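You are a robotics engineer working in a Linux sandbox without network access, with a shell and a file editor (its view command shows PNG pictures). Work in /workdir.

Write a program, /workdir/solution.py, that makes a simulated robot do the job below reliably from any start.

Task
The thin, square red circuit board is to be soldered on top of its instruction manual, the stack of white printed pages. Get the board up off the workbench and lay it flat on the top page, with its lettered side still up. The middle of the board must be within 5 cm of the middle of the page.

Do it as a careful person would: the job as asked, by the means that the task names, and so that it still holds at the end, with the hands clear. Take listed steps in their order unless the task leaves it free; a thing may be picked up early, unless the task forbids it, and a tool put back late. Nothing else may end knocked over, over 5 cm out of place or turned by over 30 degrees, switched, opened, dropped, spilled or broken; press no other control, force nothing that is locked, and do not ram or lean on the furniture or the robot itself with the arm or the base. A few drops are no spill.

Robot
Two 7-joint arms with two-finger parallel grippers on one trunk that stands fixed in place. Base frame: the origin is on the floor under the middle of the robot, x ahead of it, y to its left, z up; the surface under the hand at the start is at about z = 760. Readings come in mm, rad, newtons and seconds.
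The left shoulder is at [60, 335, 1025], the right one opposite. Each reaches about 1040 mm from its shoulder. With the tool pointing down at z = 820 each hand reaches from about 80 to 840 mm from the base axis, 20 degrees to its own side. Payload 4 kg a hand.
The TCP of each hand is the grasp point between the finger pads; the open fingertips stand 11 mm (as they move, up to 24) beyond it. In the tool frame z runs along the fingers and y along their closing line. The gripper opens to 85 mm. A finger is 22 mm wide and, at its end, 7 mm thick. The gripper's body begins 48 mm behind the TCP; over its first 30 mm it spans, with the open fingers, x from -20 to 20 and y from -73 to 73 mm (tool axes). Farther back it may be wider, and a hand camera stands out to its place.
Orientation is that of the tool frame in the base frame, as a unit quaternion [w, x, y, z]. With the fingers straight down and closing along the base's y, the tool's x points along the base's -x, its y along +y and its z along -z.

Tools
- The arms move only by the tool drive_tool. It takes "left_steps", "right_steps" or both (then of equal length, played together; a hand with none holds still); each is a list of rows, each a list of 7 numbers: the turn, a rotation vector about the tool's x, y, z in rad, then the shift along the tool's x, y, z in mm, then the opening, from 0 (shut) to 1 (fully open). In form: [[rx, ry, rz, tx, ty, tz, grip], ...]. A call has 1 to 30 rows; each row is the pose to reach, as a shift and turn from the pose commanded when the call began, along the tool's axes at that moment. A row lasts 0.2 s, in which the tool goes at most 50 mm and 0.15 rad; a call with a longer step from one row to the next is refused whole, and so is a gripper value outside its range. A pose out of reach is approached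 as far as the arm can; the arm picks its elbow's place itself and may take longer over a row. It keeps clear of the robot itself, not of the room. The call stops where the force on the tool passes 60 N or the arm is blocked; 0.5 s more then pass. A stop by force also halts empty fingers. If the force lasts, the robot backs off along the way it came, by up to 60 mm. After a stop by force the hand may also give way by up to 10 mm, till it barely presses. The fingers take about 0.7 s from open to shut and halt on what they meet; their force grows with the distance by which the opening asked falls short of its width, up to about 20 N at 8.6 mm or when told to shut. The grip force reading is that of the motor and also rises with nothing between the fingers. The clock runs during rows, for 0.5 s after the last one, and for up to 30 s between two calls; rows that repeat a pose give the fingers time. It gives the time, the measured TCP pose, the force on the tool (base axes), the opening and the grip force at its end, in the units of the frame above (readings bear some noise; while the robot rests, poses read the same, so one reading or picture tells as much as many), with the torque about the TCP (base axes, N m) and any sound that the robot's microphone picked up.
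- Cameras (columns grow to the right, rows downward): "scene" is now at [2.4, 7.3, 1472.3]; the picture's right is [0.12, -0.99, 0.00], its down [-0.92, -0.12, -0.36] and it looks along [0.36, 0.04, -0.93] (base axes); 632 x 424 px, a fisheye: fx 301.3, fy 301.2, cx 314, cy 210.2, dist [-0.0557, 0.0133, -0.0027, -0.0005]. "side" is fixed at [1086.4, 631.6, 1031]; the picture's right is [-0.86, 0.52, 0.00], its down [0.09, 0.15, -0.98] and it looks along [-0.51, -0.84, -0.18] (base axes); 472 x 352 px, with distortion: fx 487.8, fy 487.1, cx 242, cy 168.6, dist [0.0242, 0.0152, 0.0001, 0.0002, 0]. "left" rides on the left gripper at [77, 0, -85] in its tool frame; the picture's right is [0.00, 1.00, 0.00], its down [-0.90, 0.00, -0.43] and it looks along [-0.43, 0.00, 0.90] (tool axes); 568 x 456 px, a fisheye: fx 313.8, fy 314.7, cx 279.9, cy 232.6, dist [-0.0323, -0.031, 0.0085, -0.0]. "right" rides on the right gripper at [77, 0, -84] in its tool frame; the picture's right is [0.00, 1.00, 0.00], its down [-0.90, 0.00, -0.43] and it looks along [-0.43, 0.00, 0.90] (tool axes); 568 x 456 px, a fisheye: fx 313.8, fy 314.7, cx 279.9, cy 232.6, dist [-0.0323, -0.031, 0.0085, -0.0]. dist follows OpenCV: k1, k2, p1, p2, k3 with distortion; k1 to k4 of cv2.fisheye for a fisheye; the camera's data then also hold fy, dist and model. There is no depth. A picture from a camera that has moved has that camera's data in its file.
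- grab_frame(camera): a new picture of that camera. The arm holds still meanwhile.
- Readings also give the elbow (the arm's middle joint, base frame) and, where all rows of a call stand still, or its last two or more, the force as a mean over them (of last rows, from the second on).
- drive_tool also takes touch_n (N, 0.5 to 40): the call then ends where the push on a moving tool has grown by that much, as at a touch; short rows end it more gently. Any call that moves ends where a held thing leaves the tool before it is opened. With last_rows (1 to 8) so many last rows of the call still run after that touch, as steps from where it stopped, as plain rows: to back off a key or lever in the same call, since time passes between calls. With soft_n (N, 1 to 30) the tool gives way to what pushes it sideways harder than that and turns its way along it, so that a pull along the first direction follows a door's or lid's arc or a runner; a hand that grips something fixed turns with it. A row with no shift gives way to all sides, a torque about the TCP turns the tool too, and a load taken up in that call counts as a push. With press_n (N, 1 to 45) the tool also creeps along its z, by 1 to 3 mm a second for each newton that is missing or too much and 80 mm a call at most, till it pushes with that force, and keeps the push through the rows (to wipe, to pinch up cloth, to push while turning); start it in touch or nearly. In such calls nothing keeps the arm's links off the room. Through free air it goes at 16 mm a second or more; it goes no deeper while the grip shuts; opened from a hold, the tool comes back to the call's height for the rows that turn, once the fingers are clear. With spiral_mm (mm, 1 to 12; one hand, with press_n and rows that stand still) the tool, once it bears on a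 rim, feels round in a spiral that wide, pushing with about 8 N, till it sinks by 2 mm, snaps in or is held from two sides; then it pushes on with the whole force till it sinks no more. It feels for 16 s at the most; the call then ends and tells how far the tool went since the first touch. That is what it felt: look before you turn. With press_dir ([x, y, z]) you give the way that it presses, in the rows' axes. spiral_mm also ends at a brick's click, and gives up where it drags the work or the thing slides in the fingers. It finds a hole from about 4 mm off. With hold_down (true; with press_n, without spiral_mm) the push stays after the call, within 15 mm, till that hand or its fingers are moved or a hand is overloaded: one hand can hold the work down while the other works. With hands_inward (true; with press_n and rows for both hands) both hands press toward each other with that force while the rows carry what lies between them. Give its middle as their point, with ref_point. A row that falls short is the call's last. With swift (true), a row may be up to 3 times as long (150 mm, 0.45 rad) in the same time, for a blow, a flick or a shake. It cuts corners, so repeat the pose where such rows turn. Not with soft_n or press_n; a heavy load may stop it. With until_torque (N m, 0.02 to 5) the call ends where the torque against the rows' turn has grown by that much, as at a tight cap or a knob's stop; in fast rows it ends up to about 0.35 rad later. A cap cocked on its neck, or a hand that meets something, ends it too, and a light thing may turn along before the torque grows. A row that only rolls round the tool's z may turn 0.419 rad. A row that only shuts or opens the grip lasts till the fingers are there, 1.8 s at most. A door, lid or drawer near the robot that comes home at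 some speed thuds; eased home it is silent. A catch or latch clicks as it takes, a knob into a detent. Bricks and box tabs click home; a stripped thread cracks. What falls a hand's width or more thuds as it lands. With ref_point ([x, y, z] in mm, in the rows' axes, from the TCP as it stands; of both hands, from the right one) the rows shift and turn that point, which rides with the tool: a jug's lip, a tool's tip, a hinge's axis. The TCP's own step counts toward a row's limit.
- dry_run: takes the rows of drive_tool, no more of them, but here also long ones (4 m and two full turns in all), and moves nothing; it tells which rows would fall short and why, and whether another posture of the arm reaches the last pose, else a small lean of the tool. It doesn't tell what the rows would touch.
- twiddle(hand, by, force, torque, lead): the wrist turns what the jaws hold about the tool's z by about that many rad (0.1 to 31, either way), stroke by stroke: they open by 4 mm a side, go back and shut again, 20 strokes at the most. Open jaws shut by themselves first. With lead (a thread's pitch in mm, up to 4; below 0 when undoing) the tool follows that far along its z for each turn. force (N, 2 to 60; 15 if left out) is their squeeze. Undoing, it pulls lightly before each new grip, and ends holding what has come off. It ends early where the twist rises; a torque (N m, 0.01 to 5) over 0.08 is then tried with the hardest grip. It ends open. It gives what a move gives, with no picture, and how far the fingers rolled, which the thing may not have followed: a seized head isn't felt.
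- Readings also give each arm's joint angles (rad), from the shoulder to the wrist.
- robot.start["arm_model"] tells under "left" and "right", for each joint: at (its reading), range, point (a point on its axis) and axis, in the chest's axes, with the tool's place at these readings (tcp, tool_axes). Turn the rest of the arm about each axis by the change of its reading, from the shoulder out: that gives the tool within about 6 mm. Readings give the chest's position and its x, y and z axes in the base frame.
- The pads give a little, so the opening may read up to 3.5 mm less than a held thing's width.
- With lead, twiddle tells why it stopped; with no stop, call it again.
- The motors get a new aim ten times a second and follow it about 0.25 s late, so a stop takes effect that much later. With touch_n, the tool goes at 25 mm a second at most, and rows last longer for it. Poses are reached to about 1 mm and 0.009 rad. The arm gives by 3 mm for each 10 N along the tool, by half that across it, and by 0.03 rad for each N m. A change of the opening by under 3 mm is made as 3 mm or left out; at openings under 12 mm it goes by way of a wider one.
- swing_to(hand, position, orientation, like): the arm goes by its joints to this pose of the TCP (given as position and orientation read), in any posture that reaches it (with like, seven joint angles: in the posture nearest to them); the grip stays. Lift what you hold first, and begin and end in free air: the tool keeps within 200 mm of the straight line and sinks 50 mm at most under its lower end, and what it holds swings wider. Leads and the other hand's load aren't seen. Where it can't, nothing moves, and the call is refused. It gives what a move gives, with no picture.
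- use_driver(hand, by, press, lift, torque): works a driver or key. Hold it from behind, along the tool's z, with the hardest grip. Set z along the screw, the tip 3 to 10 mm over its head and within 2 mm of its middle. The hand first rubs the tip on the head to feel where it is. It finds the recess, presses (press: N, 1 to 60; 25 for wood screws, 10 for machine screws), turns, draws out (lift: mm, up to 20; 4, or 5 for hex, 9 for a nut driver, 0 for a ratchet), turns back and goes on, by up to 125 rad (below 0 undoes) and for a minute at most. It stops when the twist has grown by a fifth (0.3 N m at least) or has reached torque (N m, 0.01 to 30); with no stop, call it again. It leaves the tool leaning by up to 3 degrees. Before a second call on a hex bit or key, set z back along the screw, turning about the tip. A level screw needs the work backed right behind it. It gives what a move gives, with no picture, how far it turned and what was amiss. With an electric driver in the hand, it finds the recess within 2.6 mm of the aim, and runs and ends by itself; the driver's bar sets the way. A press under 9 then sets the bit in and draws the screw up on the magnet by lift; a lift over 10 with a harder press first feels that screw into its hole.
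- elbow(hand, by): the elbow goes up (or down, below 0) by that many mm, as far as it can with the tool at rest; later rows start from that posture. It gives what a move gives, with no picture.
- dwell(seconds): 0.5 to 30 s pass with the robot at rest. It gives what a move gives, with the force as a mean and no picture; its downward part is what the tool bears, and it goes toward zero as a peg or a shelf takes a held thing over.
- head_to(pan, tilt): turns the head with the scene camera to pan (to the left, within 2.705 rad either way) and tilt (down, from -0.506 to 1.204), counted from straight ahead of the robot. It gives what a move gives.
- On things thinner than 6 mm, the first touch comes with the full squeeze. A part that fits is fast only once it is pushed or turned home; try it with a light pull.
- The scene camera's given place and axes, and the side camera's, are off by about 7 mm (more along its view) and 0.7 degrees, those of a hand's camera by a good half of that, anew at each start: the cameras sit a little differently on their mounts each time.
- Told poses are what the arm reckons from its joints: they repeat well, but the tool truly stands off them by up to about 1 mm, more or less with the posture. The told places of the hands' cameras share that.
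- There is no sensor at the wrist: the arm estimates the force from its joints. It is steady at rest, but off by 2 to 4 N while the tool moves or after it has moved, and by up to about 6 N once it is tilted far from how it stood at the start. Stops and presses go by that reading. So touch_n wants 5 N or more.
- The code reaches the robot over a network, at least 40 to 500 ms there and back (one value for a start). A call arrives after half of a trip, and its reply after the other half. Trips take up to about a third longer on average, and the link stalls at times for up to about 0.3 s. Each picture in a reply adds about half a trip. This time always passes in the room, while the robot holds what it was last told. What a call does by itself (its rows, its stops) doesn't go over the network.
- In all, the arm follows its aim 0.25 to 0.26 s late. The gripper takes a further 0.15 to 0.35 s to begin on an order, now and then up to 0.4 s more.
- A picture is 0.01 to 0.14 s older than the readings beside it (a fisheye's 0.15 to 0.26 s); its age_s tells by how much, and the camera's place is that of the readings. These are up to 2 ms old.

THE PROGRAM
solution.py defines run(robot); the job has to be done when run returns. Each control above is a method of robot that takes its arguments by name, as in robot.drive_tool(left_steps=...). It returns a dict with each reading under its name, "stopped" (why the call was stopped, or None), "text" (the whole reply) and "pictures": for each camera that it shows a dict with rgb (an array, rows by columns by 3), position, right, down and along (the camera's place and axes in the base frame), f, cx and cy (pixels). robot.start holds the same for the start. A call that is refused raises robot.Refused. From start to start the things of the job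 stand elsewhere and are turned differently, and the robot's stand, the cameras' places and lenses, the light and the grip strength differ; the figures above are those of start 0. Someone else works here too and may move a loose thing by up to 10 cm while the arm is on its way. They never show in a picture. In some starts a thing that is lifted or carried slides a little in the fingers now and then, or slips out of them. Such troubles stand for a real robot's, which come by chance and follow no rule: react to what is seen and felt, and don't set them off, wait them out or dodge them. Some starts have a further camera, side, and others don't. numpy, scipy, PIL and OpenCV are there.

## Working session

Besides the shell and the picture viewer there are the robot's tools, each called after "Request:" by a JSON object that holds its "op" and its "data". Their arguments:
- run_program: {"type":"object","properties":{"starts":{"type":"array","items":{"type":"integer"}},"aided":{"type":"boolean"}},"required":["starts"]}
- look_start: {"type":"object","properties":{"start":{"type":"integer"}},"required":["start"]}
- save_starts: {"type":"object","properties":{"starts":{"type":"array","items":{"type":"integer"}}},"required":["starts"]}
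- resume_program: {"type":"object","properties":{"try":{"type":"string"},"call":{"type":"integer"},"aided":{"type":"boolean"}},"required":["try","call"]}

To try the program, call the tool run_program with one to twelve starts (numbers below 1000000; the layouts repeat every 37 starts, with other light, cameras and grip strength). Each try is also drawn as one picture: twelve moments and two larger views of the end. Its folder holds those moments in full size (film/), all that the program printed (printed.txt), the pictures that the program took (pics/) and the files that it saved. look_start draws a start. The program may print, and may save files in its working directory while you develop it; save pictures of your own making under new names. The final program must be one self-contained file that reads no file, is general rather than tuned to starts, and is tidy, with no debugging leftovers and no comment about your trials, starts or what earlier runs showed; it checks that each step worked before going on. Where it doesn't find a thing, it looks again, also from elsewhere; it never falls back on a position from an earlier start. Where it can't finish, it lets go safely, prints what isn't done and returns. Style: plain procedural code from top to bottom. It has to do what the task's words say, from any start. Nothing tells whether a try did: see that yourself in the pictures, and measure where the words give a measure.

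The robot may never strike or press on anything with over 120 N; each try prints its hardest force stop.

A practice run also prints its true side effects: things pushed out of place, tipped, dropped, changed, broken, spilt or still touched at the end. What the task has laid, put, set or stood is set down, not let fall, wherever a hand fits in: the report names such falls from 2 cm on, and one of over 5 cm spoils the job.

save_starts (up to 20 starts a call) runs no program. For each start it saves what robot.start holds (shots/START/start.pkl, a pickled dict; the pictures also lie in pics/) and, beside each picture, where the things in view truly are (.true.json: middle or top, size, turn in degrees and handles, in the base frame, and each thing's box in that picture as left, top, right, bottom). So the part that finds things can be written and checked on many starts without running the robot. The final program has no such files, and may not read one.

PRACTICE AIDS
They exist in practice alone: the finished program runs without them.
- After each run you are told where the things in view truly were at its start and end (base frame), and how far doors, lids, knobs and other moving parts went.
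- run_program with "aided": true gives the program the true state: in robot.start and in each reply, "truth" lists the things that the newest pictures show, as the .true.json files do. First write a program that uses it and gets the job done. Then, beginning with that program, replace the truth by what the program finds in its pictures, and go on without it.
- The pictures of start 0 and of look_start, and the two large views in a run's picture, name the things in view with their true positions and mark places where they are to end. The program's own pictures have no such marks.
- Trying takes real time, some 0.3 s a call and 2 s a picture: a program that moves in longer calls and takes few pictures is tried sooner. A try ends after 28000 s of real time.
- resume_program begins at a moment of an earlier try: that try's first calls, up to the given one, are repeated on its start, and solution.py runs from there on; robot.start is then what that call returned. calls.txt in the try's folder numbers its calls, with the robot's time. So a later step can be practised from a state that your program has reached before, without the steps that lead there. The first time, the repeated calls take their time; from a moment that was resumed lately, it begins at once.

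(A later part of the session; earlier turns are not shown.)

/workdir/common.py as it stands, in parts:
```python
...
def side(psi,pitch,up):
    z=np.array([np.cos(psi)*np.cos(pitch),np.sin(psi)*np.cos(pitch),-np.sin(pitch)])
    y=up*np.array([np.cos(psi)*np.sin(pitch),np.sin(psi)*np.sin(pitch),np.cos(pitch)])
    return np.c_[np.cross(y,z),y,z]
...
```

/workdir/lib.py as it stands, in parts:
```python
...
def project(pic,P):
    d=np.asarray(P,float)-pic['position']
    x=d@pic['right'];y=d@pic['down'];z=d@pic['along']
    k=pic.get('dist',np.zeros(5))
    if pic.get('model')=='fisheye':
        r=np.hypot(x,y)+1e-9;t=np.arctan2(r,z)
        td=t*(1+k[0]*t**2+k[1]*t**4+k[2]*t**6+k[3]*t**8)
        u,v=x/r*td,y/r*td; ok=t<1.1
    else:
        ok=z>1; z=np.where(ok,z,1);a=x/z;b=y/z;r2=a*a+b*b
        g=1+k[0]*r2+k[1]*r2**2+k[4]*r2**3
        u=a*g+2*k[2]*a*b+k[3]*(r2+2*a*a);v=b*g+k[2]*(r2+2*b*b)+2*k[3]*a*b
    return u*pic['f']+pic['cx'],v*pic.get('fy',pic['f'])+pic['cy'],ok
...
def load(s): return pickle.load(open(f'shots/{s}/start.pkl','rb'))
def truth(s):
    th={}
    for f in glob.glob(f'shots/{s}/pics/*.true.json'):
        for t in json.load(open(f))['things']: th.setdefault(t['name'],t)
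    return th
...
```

View /workdir/t.png

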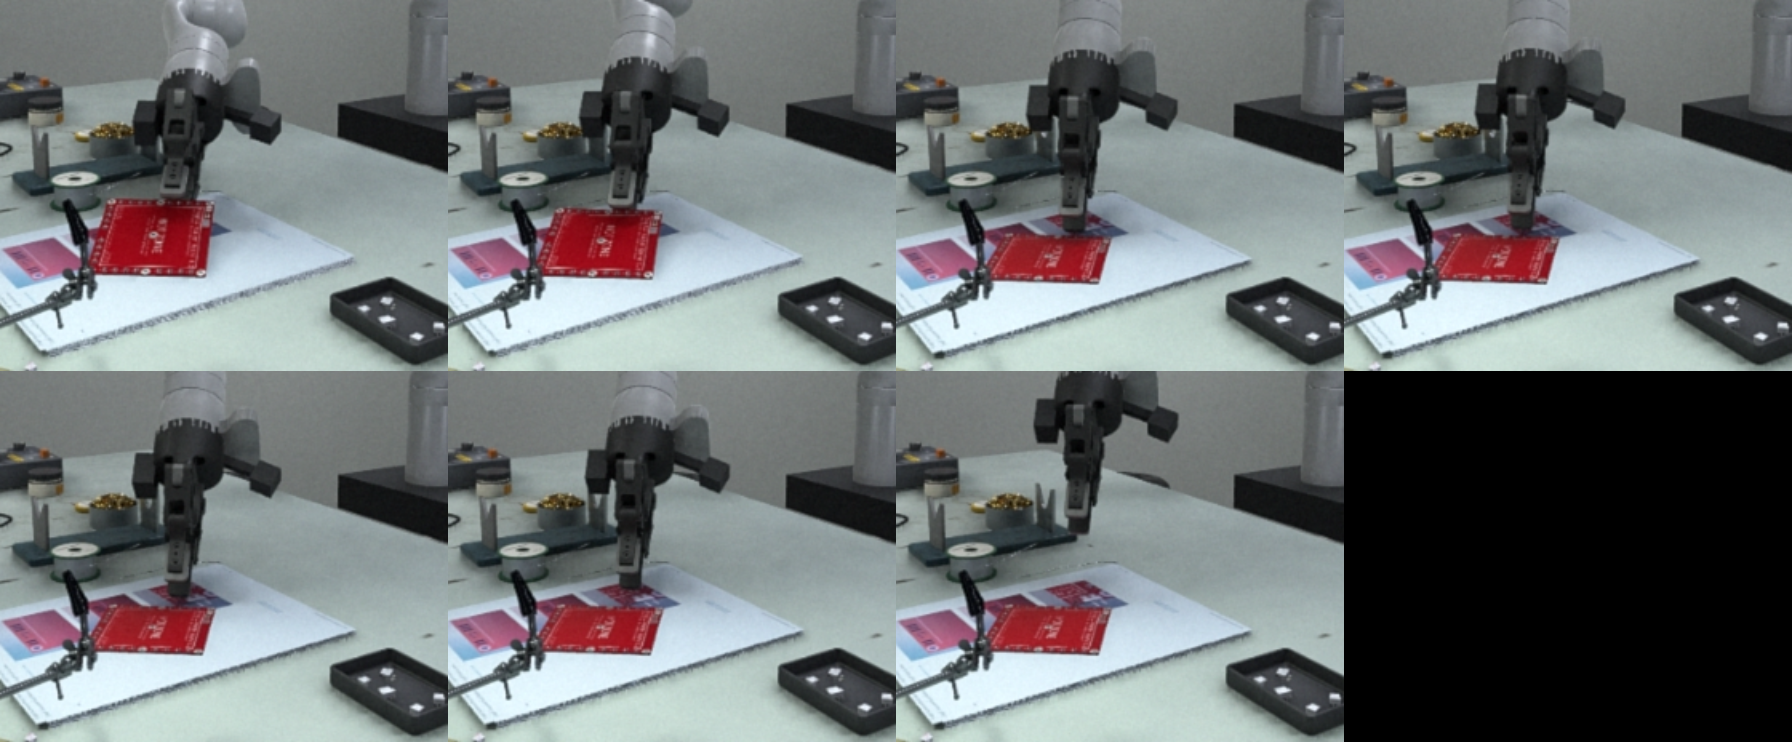

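```bash
cd /workdir; cat > col.py <<'E'
from lib import *
np.set_printoptions(precision=2,suppress=True,linewidth=200)
def samp(pic,P):
    u,v,ok=project(pic,P);h,w=pic['rgb'].shape[:2]
    ok&=(u>0)&(v>0)&(u<w-1)&(v<h-1)
    return pic['rgb'][v[ok].round().astype(int),u[ok].round().astype(int)].astype(float)
def reg(c,yaw,x0,x1,y0,y1):
    X,Y=np.meshgrid(np.linspace(x0,x1,20),np.linspace(y0,y1,20));a=np.radians(yaw)
    return np.stack([c[0]+X*np.cos(a)-Y*np.sin(a),c[1]+X*np.sin(a)+Y*np.cos(a),X*0+c[2]],-1).reshape(-1,3)
for s in range(26):
    st=load(s);th=truth(s);b=th['heater board'];p=th['stack of printed pages']
    for c in ('scene','left','right'):
        pic=st['pictures'][c];out=[]
        for P in (reg(b['centre'],b['yaw'],-30,30,-30,30),reg(p['centre'],p['yaw'],40,120,-90,-10),reg(p['centre'],p['yaw'],15,70,30,70),reg(p['centre'],p['yaw'],-50,-10,20,70),reg(p['centre'],0,-300,-200,-150,150)):
            v=samp(pic,P); v=v[v.max(1)>60]
            out.append(np.median(v,0).astype(int) if len(v)>50 else None)
        if s%2==0 or s in(5,13): print(s,c,*out)
E
python3 col.py
```

```text
0 scene [119   6  16] [193 204 216] [133  70  92] [115  57  83] [154 161 159]
0 left [125   5  17] [223 238 252] [143 136 165] [148  88 124] [167 177 176]
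0 right [131   7  19] [224 233 244] [154  96 117] [152  77 110] [172 179 177]
2 scene [122   5  16] [184 191 204] [127  75  96] [112  54  81] [136 140 136]
2 left [117   5  16] [77 81 88] [120  92 120] None [133 141 143]
2 right [131  13  25] [208 231 248] [144 125 150] [138  82 116] [147 163 165]
4 scene [104   6  15] [185 198 211] [134  94 119] [129  70 101] [135 144 142]
4 left [110   5  14] [204 218 231] [122 119 145] [142  75 108] [146 154 153]
4 right [121  17  25] [221 230 238] [142 109 140] [150  83 116] [149 153 149]
5 scene [156  11  26] [233 252 255] [162  89 118] [136  69 105] [173 186 188]
5 left [161  10  26] [ 92  97 102] [161 125 160] None [176 192 195]
5 right [170  17  29] [253 254 254] [172 131 152] [166  85 121] [183 185 180]
6 scene [118   7  18] [194 211 223] [129  82 104] [117  59  90] [144 152 150]
6 left [115   5  16] [190 208 224] [122  89 113] [99 55 77] [140 151 151]
6 right [130   7  18] [222 234 243] [74 75 75] None [157 165 161]
8 scene [106   5  13] [145 154 157] [100  54  68] [93 45 65] [117 123 118]
8 left [116   9  17] [160 171 175] [98 80 98] [107  70  95] [122 131 125]
8 right [128  14  21] [163 161 160] [110  73  83] [109  50  68] [133 132 122]
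10 scene [129  15  25] [202 214 226] [159 124 153] [120  76 103] [139 145 142]
10 left [112   5  16] [194 215 232] [69 70 74] None [123 136 137]
10 right [120   8  18] [64 65 67] [148 121 150] [147  87 121] [133 143 141]
12 scene [125  18  31] [204 214 246] [149  80 113] [118  61  95] [152 157 169]
12 left [118   7  17] [197 211 221] [73 73 73] [130  73 106] [144 152 149]
12 right [116   4  14] [199 212 221] [65 66 67] None [147 156 152]
13 scene [109   6  12] [165 159 161] [100  69  83] [103  88 105] [124 119 109]
13 left [113   4  13] [150 164 177] [110  87 106] [91 49 68] [128 136 132]
13 right [124   8  17] [186 190 195] [109  62  68] [116  76  91] [139 142 134]
14 scene [146  13  23] [192 197 200] [135  94 114] [140 121 142] [144 147 138]
14 left [148  12  21] [191 196 202] None [117  86 104] [144 146 139]
14 right [134   9  19] [177 186 192] [108  91 112] [90 62 78] [128 133 128]
16 scene [137  18  31] [183 202 215] [122  99 129] [139 129 172] [137 151 154]
16 left [142  11  23] None None [147 145 180] [138 147 148]
16 right [160  22  32] [227 241 251] [179 143 169] [148  83 117] [152 161 160]
18 scene [124   5  17] [194 215 229] [134 115 139] [131  83 115] [147 160 159]
18 left [118   8  17] [179 191 201] [121 102 123] [101  69  73] [139 146 143]
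18 right [163  33  42] [244 253 254] [157 132 167] [149  89 128] [191 199 195]
20 scene [106   7  15] [167 178 190] [125  67  88] [112  57  82] [129 137 136]
20 left [111   5  17] [171 193 215] [121  95 127] [119  68 104] [135 151 157]
20 right [115   7  18] [166 179 197] [129  99 124] [126  69 102] [137 147 152]
22 scene [132  28  35] [193 208 214] [98 76 98] [136 126 155] [125 132 126]
22 left [139   9  19] [202 211 215] [141  93 109] [125  62  87] [140 145 136]
22 right [128   8  18] [185 194 197] [128  95 108] [127  65  89] [128 135 126]
24 scene [149  10  22] [243 246 250] [180 111 137] [170  89 125] [169 173 167]
24 left [139   7  23] [233 247 255] [151 141 177] [164  91 135] [157 169 172]
24 right [170  18  32] [255 255 255] [182 130 153] None [184 193 192]
```

```bash
cd /workdir; cat > vis.py <<'E'
import cv2
import numpy as np
from scipy.ndimage import map_coordinates
from scipy.optimize import minimize
from scipy.spatial.transform import Rotation

BOARD = 100.0
PAGE = (280.0, 216.0)
X, Y, UP = np.eye(3)


def heading(angle):
    return np.array([np.cos(angle), np.sin(angle), 0.0])


def project(picture, points):
    """Pixel column and row of base-frame points in a fisheye picture, and whether the lens sees them."""
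    rays = points - picture["position"]
    x, y, z = rays @ picture["right"], rays @ picture["down"], rays @ picture["along"]
    radius = np.hypot(x, y) + 1e-9
    angle = np.arctan2(radius, z)
    bent = angle * (1 + sum(k * angle ** (2 * i + 2) for i, k in enumerate(picture["dist"])))
    col = picture["cx"] + picture["f"] * bent * x / radius
    row = picture["cy"] + picture["fy"] * bent * y / radius
    rows, cols = picture["rgb"].shape[:2]
    return col, row, (angle < 1.0) & (col > 0) & (col < cols - 1) & (row > 0) & (row < rows - 1)


def plane_view(picture, middle, half, step, axes=(X, Y)):
    """The picture redrawn on a square patch of a plane; black where the patch is out of view."""
    ticks = np.arange(-half, half + step / 2, step)
    points = middle + ticks[:, None, None] * axes[0] + ticks[None, :, None] * axes[1]
    col, row, seen = project(picture, points)
    rgb = cv2.GaussianBlur(picture["rgb"].astype(np.float32), (0, 0), 0.6)
    return cv2.remap(rgb, col.astype(np.float32), row.astype(np.float32), cv2.INTER_LINEAR) * seen[..., None]


def redness(view):
    return (view[..., 0] - view[..., 1:].max(axis=2)) / (view[..., 0] + 8)


def outline(size, angle, count=24):
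    """Points round a turned rectangle about the origin, with their outward normals."""
    u, v = heading(angle)[:2], heading(angle + np.pi / 2)[:2]
    along = np.linspace(-0.45, 0.45, count)[:, None]
    sides = [(u, v, *size), (-u, v, *size), (v, u, *size[::-1]), (-v, u, *size[::-1])]
    points = np.vstack([normal * depth / 2 + along * length * tangent for normal, tangent, depth, length in sides])
    return points, np.repeat([side[0] for side in sides], count, axis=0)


def sample(image, points):
    return map_coordinates(image, points.T, order=1)


def find_board(picture, middle, half, axes=(X, Y)):
    """Middle and turn of the red square on a plane (the turn counts from the plane's first axis), or None."""
    step = 3.0
    red = np.clip((redness(plane_view(picture, middle, half, step, axes)) - 0.4) / 0.3, 0, 1).astype(np.float32)
    a, b = np.mgrid[-28:29, -28:29] * step
    best = (-1, None, None)
    for angle in np.radians(np.arange(0, 90, 7.5)):
        ring = np.maximum(abs(a * np.cos(angle) + b * np.sin(angle)), abs(b * np.cos(angle) - a * np.sin(angle)))
        inside, outside = ring < BOARD / 2, (ring >= BOARD / 2) & (ring < BOARD / 2 + 10)
        kernel = (inside - 0.5 * outside).astype(np.float32) / inside.sum()
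        fit = cv2.filter2D(red, -1, kernel, borderType=cv2.BORDER_CONSTANT)
        if fit.max() > best[0]:
            best = (fit.max(), np.array(np.unravel_index(fit.argmax(), fit.shape)) * step - half, angle)
    fill, place, angle = best
    if fill < 0.35:
        return None
    middle = middle + place @ np.array(axes)
    view = plane_view(picture, middle, 100, 1.0, axes)
    red = np.clip((redness(view) - 0.3) / 0.4, 0, 1).astype(np.float32)
    guess = np.array([0, 0, np.degrees(angle), BOARD])
    for blur in (4.0, 1.5):
        soft = cv2.GaussianBlur(red, (0, 0), blur)

        def misfit(g):
            points, normals = outline((g[3], g[3]), np.radians(g[2]))
            points = points + g[:2] + 100
            contrast = sample(soft, points - blur * normals) - sample(soft, points + blur * normals)
            return -contrast.mean() + ((g[3] - BOARD) / 40) ** 2

        simplex = np.vstack([guess, guess + blur * np.eye(4)])
        guess = minimize(misfit, guess, method="Nelder-Mead", options={"initial_simplex": simplex, "xatol": 0.05}).x
    DBG['board']=(fill,-misfit(guess),guess[3])
    return middle + guess[:2] @ np.array(axes), np.radians(guess[2])


def find_edge(picture, near, half):
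    """The bench's front edge: a point on it and its normal, which points onto the bench; or None."""
    step = half / 200
    view = plane_view(picture, near, half, step)
    light = cv2.GaussianBlur(view[..., 1], (0, 0), 1.0)
    usable = cv2.erode(((view.max(axis=2) > 28) & (redness(view) < 0.25)).astype(np.uint8), np.ones((7, 7))) > 0
    if usable[200:].sum() < 2000:
        return None
    bench = np.median(light[200:][usable[200:]])
    drop = np.zeros_like(light)
    drop[2:-2] = np.log(light[4:] + 5) - np.log(light[:-4] + 5)
    drop = np.clip(drop, 0, 0.6) * usable * (np.roll(light, -4, axis=0) > 0.65 * bench)
    angles = np.radians(np.arange(-15, 15.1, 0.25))
    across = np.arange(401)
    lines = [sample(drop, np.stack(np.broadcast_arrays(across[:, None] - np.tan(a) * (across - 200), across), -1).reshape(-1, 2))
             .reshape(401, 401).mean(axis=1) for a in angles]
    lines = np.array(lines)
    strength = lines.max(axis=0)
    DBG['edge']=strength.max()
    if strength.max() < 0.06:
        return None
    first = np.flatnonzero(strength > 0.55 * strength.max())[-1]
    low = max(first - 8, 0)
    k, row = np.unravel_index(lines[:, low:first + 1].argmax(), (len(angles), first + 1 - low))
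    rows = np.arange(max(low + row - 3, 0), min(low + row + 4, 401))
    offset = (np.average(rows, weights=lines[k, rows] ** 2) - 200) * step
    return near + offset * X, heading(angles[k])


def find_page(picture, middle, half):
    """Middle and turn of the page: a rectangle of its size, lighter and bluer than the bench round it; or None."""
    step = 4.0
    view = plane_view(picture, middle, half, step)
    logs = np.log(view + 5)
    paper = logs.mean(axis=2) + 2 * (logs[..., 2] - logs[..., 1])
    light = view.min(axis=2)
    usable = ((light > 0.55 * np.median(light[light > 20])) & (abs(logs[..., 0] - logs[..., 1]) < 0.3)).astype(np.float32)
    count = len(view)
    centre = ((count - 1) / 2,) * 2
    length, width = (int(round(size / step / 2)) for size in PAGE)
    best = (0, None, None)
    for degrees in np.arange(0, 180, 1.5):
        turn = cv2.getRotationMatrix2D(centre, degrees, 1)
        tone, known = (cv2.warpAffine(image, turn, (count, count)) for image in (paper, usable))
        fit = 0
        for axis, depth, span in ((0, length, width), (1, width, length)):
            rise = np.clip((np.roll(tone, -2, axis) - np.roll(tone, 2, axis)) / 0.2, -1, 1)
            rise *= (np.roll(known, -2, axis) > 0.9) & (np.roll(known, 2, axis) > 0.9)
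            rise = cv2.boxFilter(rise, -1, (2 * span, 1) if axis == 0 else (1, 2 * span), normalize=False, borderType=cv2.BORDER_CONSTANT)
            fit = fit + np.roll(rise, depth, axis) - np.roll(rise, -depth, axis)
        fit = cv2.GaussianBlur(fit, (0, 0), 1.0) / (4 * (length + width))
        if fit.max() > best[0]:
            row, col = np.unravel_index(fit.argmax(), fit.shape)
            col, row = cv2.invertAffineTransform(turn) @ [col, row, 1]
            best = (fit.max(), middle + (row * step - half) * X + (col * step - half) * Y, -np.radians(degrees))
    DBG['page']=best[0]
    return best[1:] if best[0] > 0.2 else None
DBG={}
E
cat > tv.py <<'E'
from lib import load,truth
from vis import *
import time,sys
np.set_printoptions(precision=1,suppress=True,linewidth=200)
w=lambda a,p:(a+p/2)%p-p/2
for s in range(26):
    st=load(s);th=truth(s);b=th['heater board'];p=th['stack of printed pages']
    for c in ('scene','left','right'):
        pic=st['pictures'][c];DBG.clear();t=time.time()
        B=find_board(pic,np.array([600,0,761.6]),600)
        E=find_edge(pic,np.array([480,0 if c=='scene' else pic['position'][1],760.]),400 if c=='scene' else 200)
        P=find_page(pic,np.array([750,0,765.]),400)
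        print(s,c.ljust(5),'B',None if B is None else np.r_[(B[0]-b['centre'])[:2],w(np.degrees(B[1])-b['yaw'],90)],np.array(DBG.get('board',[0]))*[100,100,1],
          'E',None if E is None else np.r_[E[0][0],np.degrees(E[1][1])],'%.2f'%DBG.get('edge',0),'P',None if P is None else np.r_[(P[0]-p['centre'])[:2],w(np.degrees(P[1])-p['yaw'],180)],'%.2f'%DBG['page'],'%.1fs'%(time.time()-t))
E
python3 tv.py
```

```text
0 scene B [3.2 7.2 0.8] [74.  32.6 93.9] E [382.1   0.2] 0.41 P [4.6 6.7 1. ] 0.71 0.7s
0 left  B [-3.1 -3.6 -0. ] [76.3 34.9 99.2] E [374.    0.5] 0.54 P [-3.2  2.2  1. ] 0.77 0.6s
0 right B [-4.3  5.3 -0.1] [74.9 33.5 99. ] E [374.6   0.2] 0.39 P [-3.4  6.2  1. ] 0.71 0.6s
1 scene B [ 16.5 -14.6   0.5] [66.4 24.2 90.8] E [394.3  -0.2] 0.40 P [ 20.4 -14.6   1. ] 0.76 0.6s
1 left  B [-0.1 -1.9 -0.2] [72.5 32.7 98.3] E [380.5   0.2] 0.26 P [-0.4  0.3  1. ] 0.57 0.6s
1 right B [ 2.1  4.7 -0.3] [65.  19.7 96.1] E [378.1  -0.5] 0.47 P [ 3.3 -0.7 -0.5] 0.74 0.6s
2 scene B [-1.6 -0.2  0.4] [78.6 31.4 96.6] E [375.4   0.5] 0.43 P [6.1 2.6 1. ] 0.87 0.6s
2 left  B [-0.8 -0.  -0.5] [75.1 34.8 98.3] E [379.2   0. ] 0.53 P [ 2.3 -1.6  1. ] 0.61 0.6s
2 right B [ 1.8 -3.7 -0.4] [64.3 22.2 95.7] E [382.2   0. ] 0.35 P [-1.7 -1.8  1. ] 0.67 0.7s
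3 scene B [-0.1 -0.8  0.3] [72.7 29.6 92.1] E [379.9   0. ] 0.40 P [-0.4  0.3  1. ] 0.96 0.6s
3 left  B [-1.5  0.6 -0.8] [74.9 38.7 96.6] E [382.7  -0.5] 0.50 P [-8.7 -1.1 -0.5] 0.55 0.6s
3 right B [-1.   0.3 -0.2] [67.4 24.1 97.7] E [376.2   0. ] 0.42 P [ 3.4 -4.7 -0.5] 0.70 0.6s
4 scene B [0.3 2.2 0.5] [70.2 26.4 92. ] E [329.4   0. ] 0.42 P [ 1.  0. -2.] 0.74 0.7s
4 left  B [-4.1 -0.7  0.1] [71.3 26.7 95.6] E [325.1   0. ] 0.46 P [ 0.2 -0.3  1. ] 0.68 0.6s
4 right B [  5.3 -10.3  -0. ] [73.5 35.3 97.5] E [335.7  -0.5] 0.27 P [  3.  -16.1  -0.5] 0.65 0.6s
5 scene B [9.6 7.9 1. ] [66.3 26.7 91.3] E [388.3   0. ] 0.37 P [7.1 8.7 1. ] 0.75 0.7s
5 left  B [-3.  -5.  -0.6] [73.3 32.3 99.4] E [376.8  -0.5] 0.43 P [-37.1  14.2  89.5] 0.34 0.7s
5 right B [-3.5 -2.4 -0.2] [75.9 33.  98.4] E [376.8   0. ] 0.41 P [-0.2 -3.7  1. ] 0.58 0.7s
6 scene B [ 4.  -0.6  0.8] [73.  28.5 93.7] E [329.6   0. ] 0.26 P [10.6  0.1 -0.5] 0.79 0.7s
6 left  B [7.3 1.4 0. ] [72.  34.1 97. ] E [605.4   1.5] 0.22 P [ 6.6  0.  -0.5] 0.77 0.7s
6 right B [-3.  -7.2 -0.2] [71.9 29.3 96.1] E [324.4  -0.2] 0.37 P [-3.4 -8.5  1. ] 0.73 0.7s
7 scene B [ 8.7 11.7  1.5] [71.7 29.6 94.5] E [336.    0.5] 0.41 P [16.6 14.9  2.5] 0.68 0.6s
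7 left  B [-4.2 -5.  -0.6] [75.8 38.  99.9] E [595.5   2.7] 0.12 P [ -6.4 -14.3  -0.5] 0.54 0.7s
7 right B [ 5.5 -5.   0.1] [63.8 20.9 92.8] E [608.2   2.2] 0.16 P [-2.4 -2.4  1. ] 0.74 0.7s
8 scene B [8.5 7.2 0.1] [76.5 32.1 94.3] E [335.3  -0.7] 0.45 P [ 5.1  6.  -0.5] 0.78 0.6s
8 left  B [-5.9 -4.   0.3] [74.8 31.1 98.7] E [324.2   0. ] 0.45 P [ -5.9 -10.6   1. ] 0.60 0.6s
8 right B [1.  2.7 0.5] [74.8 27.3 97.3] E [610.1   2. ] 0.14 P [ 1.3 -2.1 -0.5] 0.74 0.7s
9 scene B [14.  10.4  1.4] [72.7 28.4 93.9] E [390.5   0. ] 0.43 P [17.4 14.2  1. ] 0.78 0.7s
9 left  B [-2.2  0.4 -0. ] [69.9 29.3 97.3] E [378.1   0. ] 0.48 P [-1.7 -2.8  1. ] 0.63 0.7s
9 right B [-3.8  0.8 -0.5] [73.4 30.6 97.8] E [374.5  -0.2] 0.46 P [-3.3 -3.9 -0.5] 0.74 0.7s
10 scene B [23.5 -0.9  0.3] [77.1 32.7 95.9] E [451.3   0. ] 0.40 P [36.4 -2.2  1. ] 0.79 0.7s
10 left  B [ 2.5 -3.3 -0.2] [74.3 34.3 99.9] E [432.4  -0.2] 0.41 P [ 8.4 -3.7  1. ] 0.61 0.7s
10 right B [-2.4  1.3  0.1] [70.3 27.2 97.3] E [428.2   0. ] 0.30 P [-1.4 -2.6 -0.5] 0.63 0.6s
11 scene B [17.9  2.4  1.9] [75.5 29.3 95. ] E [393.5   1.2] 0.43 P [24.8  6.2  0.5] 0.84 0.6s
11 left  B [-1.1 -3.2  0.1] [77.1 34.2 98.2] E [379.6  -0.5] 0.49 P [-1.7 -2.  -1. ] 0.73 0.6s
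11 right B [-9.   0.9  0.4] [79.9 37.6 99.4] E [370.8   0.2] 0.37 P [-8.   2.5  0.5] 0.77 0.6s
12 scene B [19.2  7.7  0.8] [67.2 23.4 93.2] E [396.   0.] 0.40 P [28.4 10.9  1. ] 0.78 0.7s
12 left  B [ 2.4  8.2 -0.5] [72.4 32.8 95.3] E [384.4   0. ] 0.53 P [ 1.8  4.2 -0.5] 0.71 0.6s
12 right B [ 3.7 -0.1  0.5] [71.2 31.  96.2] E [385.4   0. ] 0.34 P [ 1.1 -2.5  1. ] 0.60 0.7s
13 scene B [-10.8  -4.1   0.7] [79.5 36.9 94.2] E [419.4   0. ] 0.39 P [-9.3 -2.4  0.5] 0.95 0.7s
13 left  B [-4.5  2.6 -0.5] [72.1 33.8 95.6] E [427.6  -0.2] 0.44 P [-8.5  2.  -1. ] 0.57 0.7s
13 right B [ 0.6  0.2 -0.2] [76.1 32.7 97.1] E [430.7   0. ] 0.35 P [-1.2 -3.2 -1. ] 0.79 0.7s
14 scene B [9.3 4.1 0.6] [78.7 33.1 94.2] E [387.3   0. ] 0.42 P [12.  6.  1.] 0.81 0.7s
14 left  B [-0.1 -3.1  0.3] [78.6 36.3 97.7] E [379.4   0.5] 0.40 P [0. 2. 1.] 0.67 0.7s
14 right B [-3.8 -2.4  0.2] [71.4 28.4 94.2] E [379.2   0.2] 0.42 P [-4.2  2.8 -0.5] 0.79 0.7s
15 scene B [12.3 -1.   0.9] [77.8 35.5 95. ] E [439.7   0.5] 0.40 P [18.6  0.7  0.5] 0.84 0.7s
15 left  B [-2.5  1.8  0.3] [77.5 36.1 98.4] E [427.   0.] 0.40 P [ 2.7  6.6 -1. ] 0.60 0.7s
15 right B [-6.  -2.1  0.4] [75.2 38.3 97.4] E [425.6   0. ] 0.32 P [-12.9  -2.2  -1. ] 0.59 0.7s
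16 scene B [19.9  7.3  0.5] [67.3 23.5 92.3] E [447.4   0. ] 0.39 P [25. 10.  1.] 0.61 0.7s
16 left  B [ 1.6  1.6 -0.6] [61.5 27.7 97.7] E [432.6   0. ] 0.41 P [ 2.1  0.9 -0.5] 0.46 0.6s
16 right B [-3.2 -5.4  0.3] [70.1 28.  96.1] E [426.3   0. ] 0.35 P [ 1.9 -7.1 -0.5] 0.61 0.6s
17 scene B [18.7  3.8  2.4] [71.9 28.7 92.7] E [445.6   0.5] 0.39 P [25.5  4.3  1. ] 0.88 0.6s
17 left  B [-3.7  3.3  0.3] [73.4 34.8 94.9] E [430.2   0. ] 0.41 P [-10.7   0.2  -0.5] 0.30 0.7s
17 right B [0.5 5.2 0.4] [ 78.6  37.9 100.2] E [427.9  -0.2] 0.35 P [ 5.3  0.6 -0.5] 0.47 0.6s
18 scene B [-2.4  2.7  1.2] [71.9 28.4 94. ] E [326.4   0.2] 0.40 P [-1.9  4.   0.5] 0.94 0.6s
18 left  B [ 0.7  4.7 -0.1] [73.2 34.6 96.9] E [333.4   0. ] 0.45 P [-2.2 -0.   0.5] 0.81 0.7s
18 right B [  5.4 -15.1   0.1] [59.1 20.3 93.1] E [336.7   0. ] 0.38 P [ -3.7 -19.9   0.5] 0.51 0.7s
19 scene B [ 0.  -5.   0.1] [73.3 28.6 93.4] E [380.2   0. ] 0.41 P [-0.5 -8.8 -0.5] 0.73 0.7s
19 left  B [  4.4 -11.8  -0. ] [79.4 34.6 98.9] E [380.2   0. ] 0.41 P [-277.  306.   -2.] 0.47 0.6s
19 right B [ 5.7 -3.3 -0.5] [68.3 31.4 96.9] E [388.1   0. ] 0.26 P [ 4.  -7.5  1. ] 0.35 0.6s
20 scene B [ 0.6 12.3  0.8] [75.  28.7 94.7] E [377.9   0. ] 0.46 P [ 5.4 14.6  1. ] 0.73 0.6s
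20 left  B [-1.5  1.6  0.6] [66.4 23.8 97.3] E [375.5   0. ] 0.50 P [-1. -4. -2.] 0.52 0.6s
20 right B [ 3.3 -6.8  0.8] [67.5 25.4 94.2] E [386.8   0. ] 0.41 P [ 0.7 -2.8 -0.5] 0.74 0.6s
21 scene B [7.3 3.7 1.6] [69.4 26.4 92.7] E [385.9   0.5] 0.41 P [12.6  7.1  1. ] 0.91 0.6s
21 left  B [-4.2  1.8  0. ] [67.5 27.4 94.4] E [377.9  -0.2] 0.38 P [-10.1   0.9  -0.5] 0.72 0.7s
21 right B [-6.3 -1.8  0.2] [69.9 26.7 96.8] E [373.1   0. ] 0.42 P [-6.9 -2.   1. ] 0.73 0.7s
22 scene B [-12.8 -23.1   0.4] [68.8 26.9 90.1] E [371.7   0. ] 0.43 P [-21.5 -19.4  -0.5] 0.96 0.7s
22 left  B [1.1 5.  0.3] [76.2 36.  98.3] E [380.7   0.2] 0.53 P [ 1.8  5.2 -0.5] 0.67 0.6s
22 right B [-6.2  7.9  0.5] [77.5 30.8 98. ] E [369.6   0. ] 0.45 P [-2.1  1.1 -0.5] 0.69 0.7s
23 scene B [-3.5  6.4  1.3] [62.5 20.7 89.7] E [375.9   0.5] 0.40 P [-8.8  7.9  1. ] 0.96 0.7s
23 left  B [-4.9 14.1  0.1] [67.6 28.2 92.4] E [380.8  -0.2] 0.51 P [-12.8   2.8  -0.5] 0.54 0.7s
23 right B [-4.3  0.9 -0.4] [72.7 33.1 97.9] E [375.7   0. ] 0.36 P [-4.4  0.1  1. ] 0.69 0.7s
24 scene B [ 1.8 -0.3  0.5] [76.7 31.3 95.1] E [430.3   0.5] 0.35 P [ 1.3  0.5 -0.5] 0.64 0.7s
24 left  B [-5.6 -2.5 -0.4] [68.4 22.3 97.7] E [424.3   0. ] 0.33 P [1.5 3.  1. ] 0.42 0.7s
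24 right B [ 1.4 -1.2 -0.3] [69.2 27.9 97.3] E [431.9   0. ] 0.36 P [-34.9   7.6  89.5] 0.25 0.7s
25 scene B [-3.1 -0.3 -0.7] [75.7 34.3 94.8] E [325.3  -0.5] 0.43 P [-2.6  1.6  1. ] 0.88 0.7s
25 left  B [-4.5  2.6 -0.1] [67.8 28.8 97.8] E [591.7   3.7] 0.11 P [-7. -2. -2.] 0.53 0.7s
25 right B [ 3.  -1.  -1.1] [71.4 30.7 98.7] E [610.2   1.7] 0.16 P [ 1.4 -6.1 -0.5] 0.76 0.7s
```

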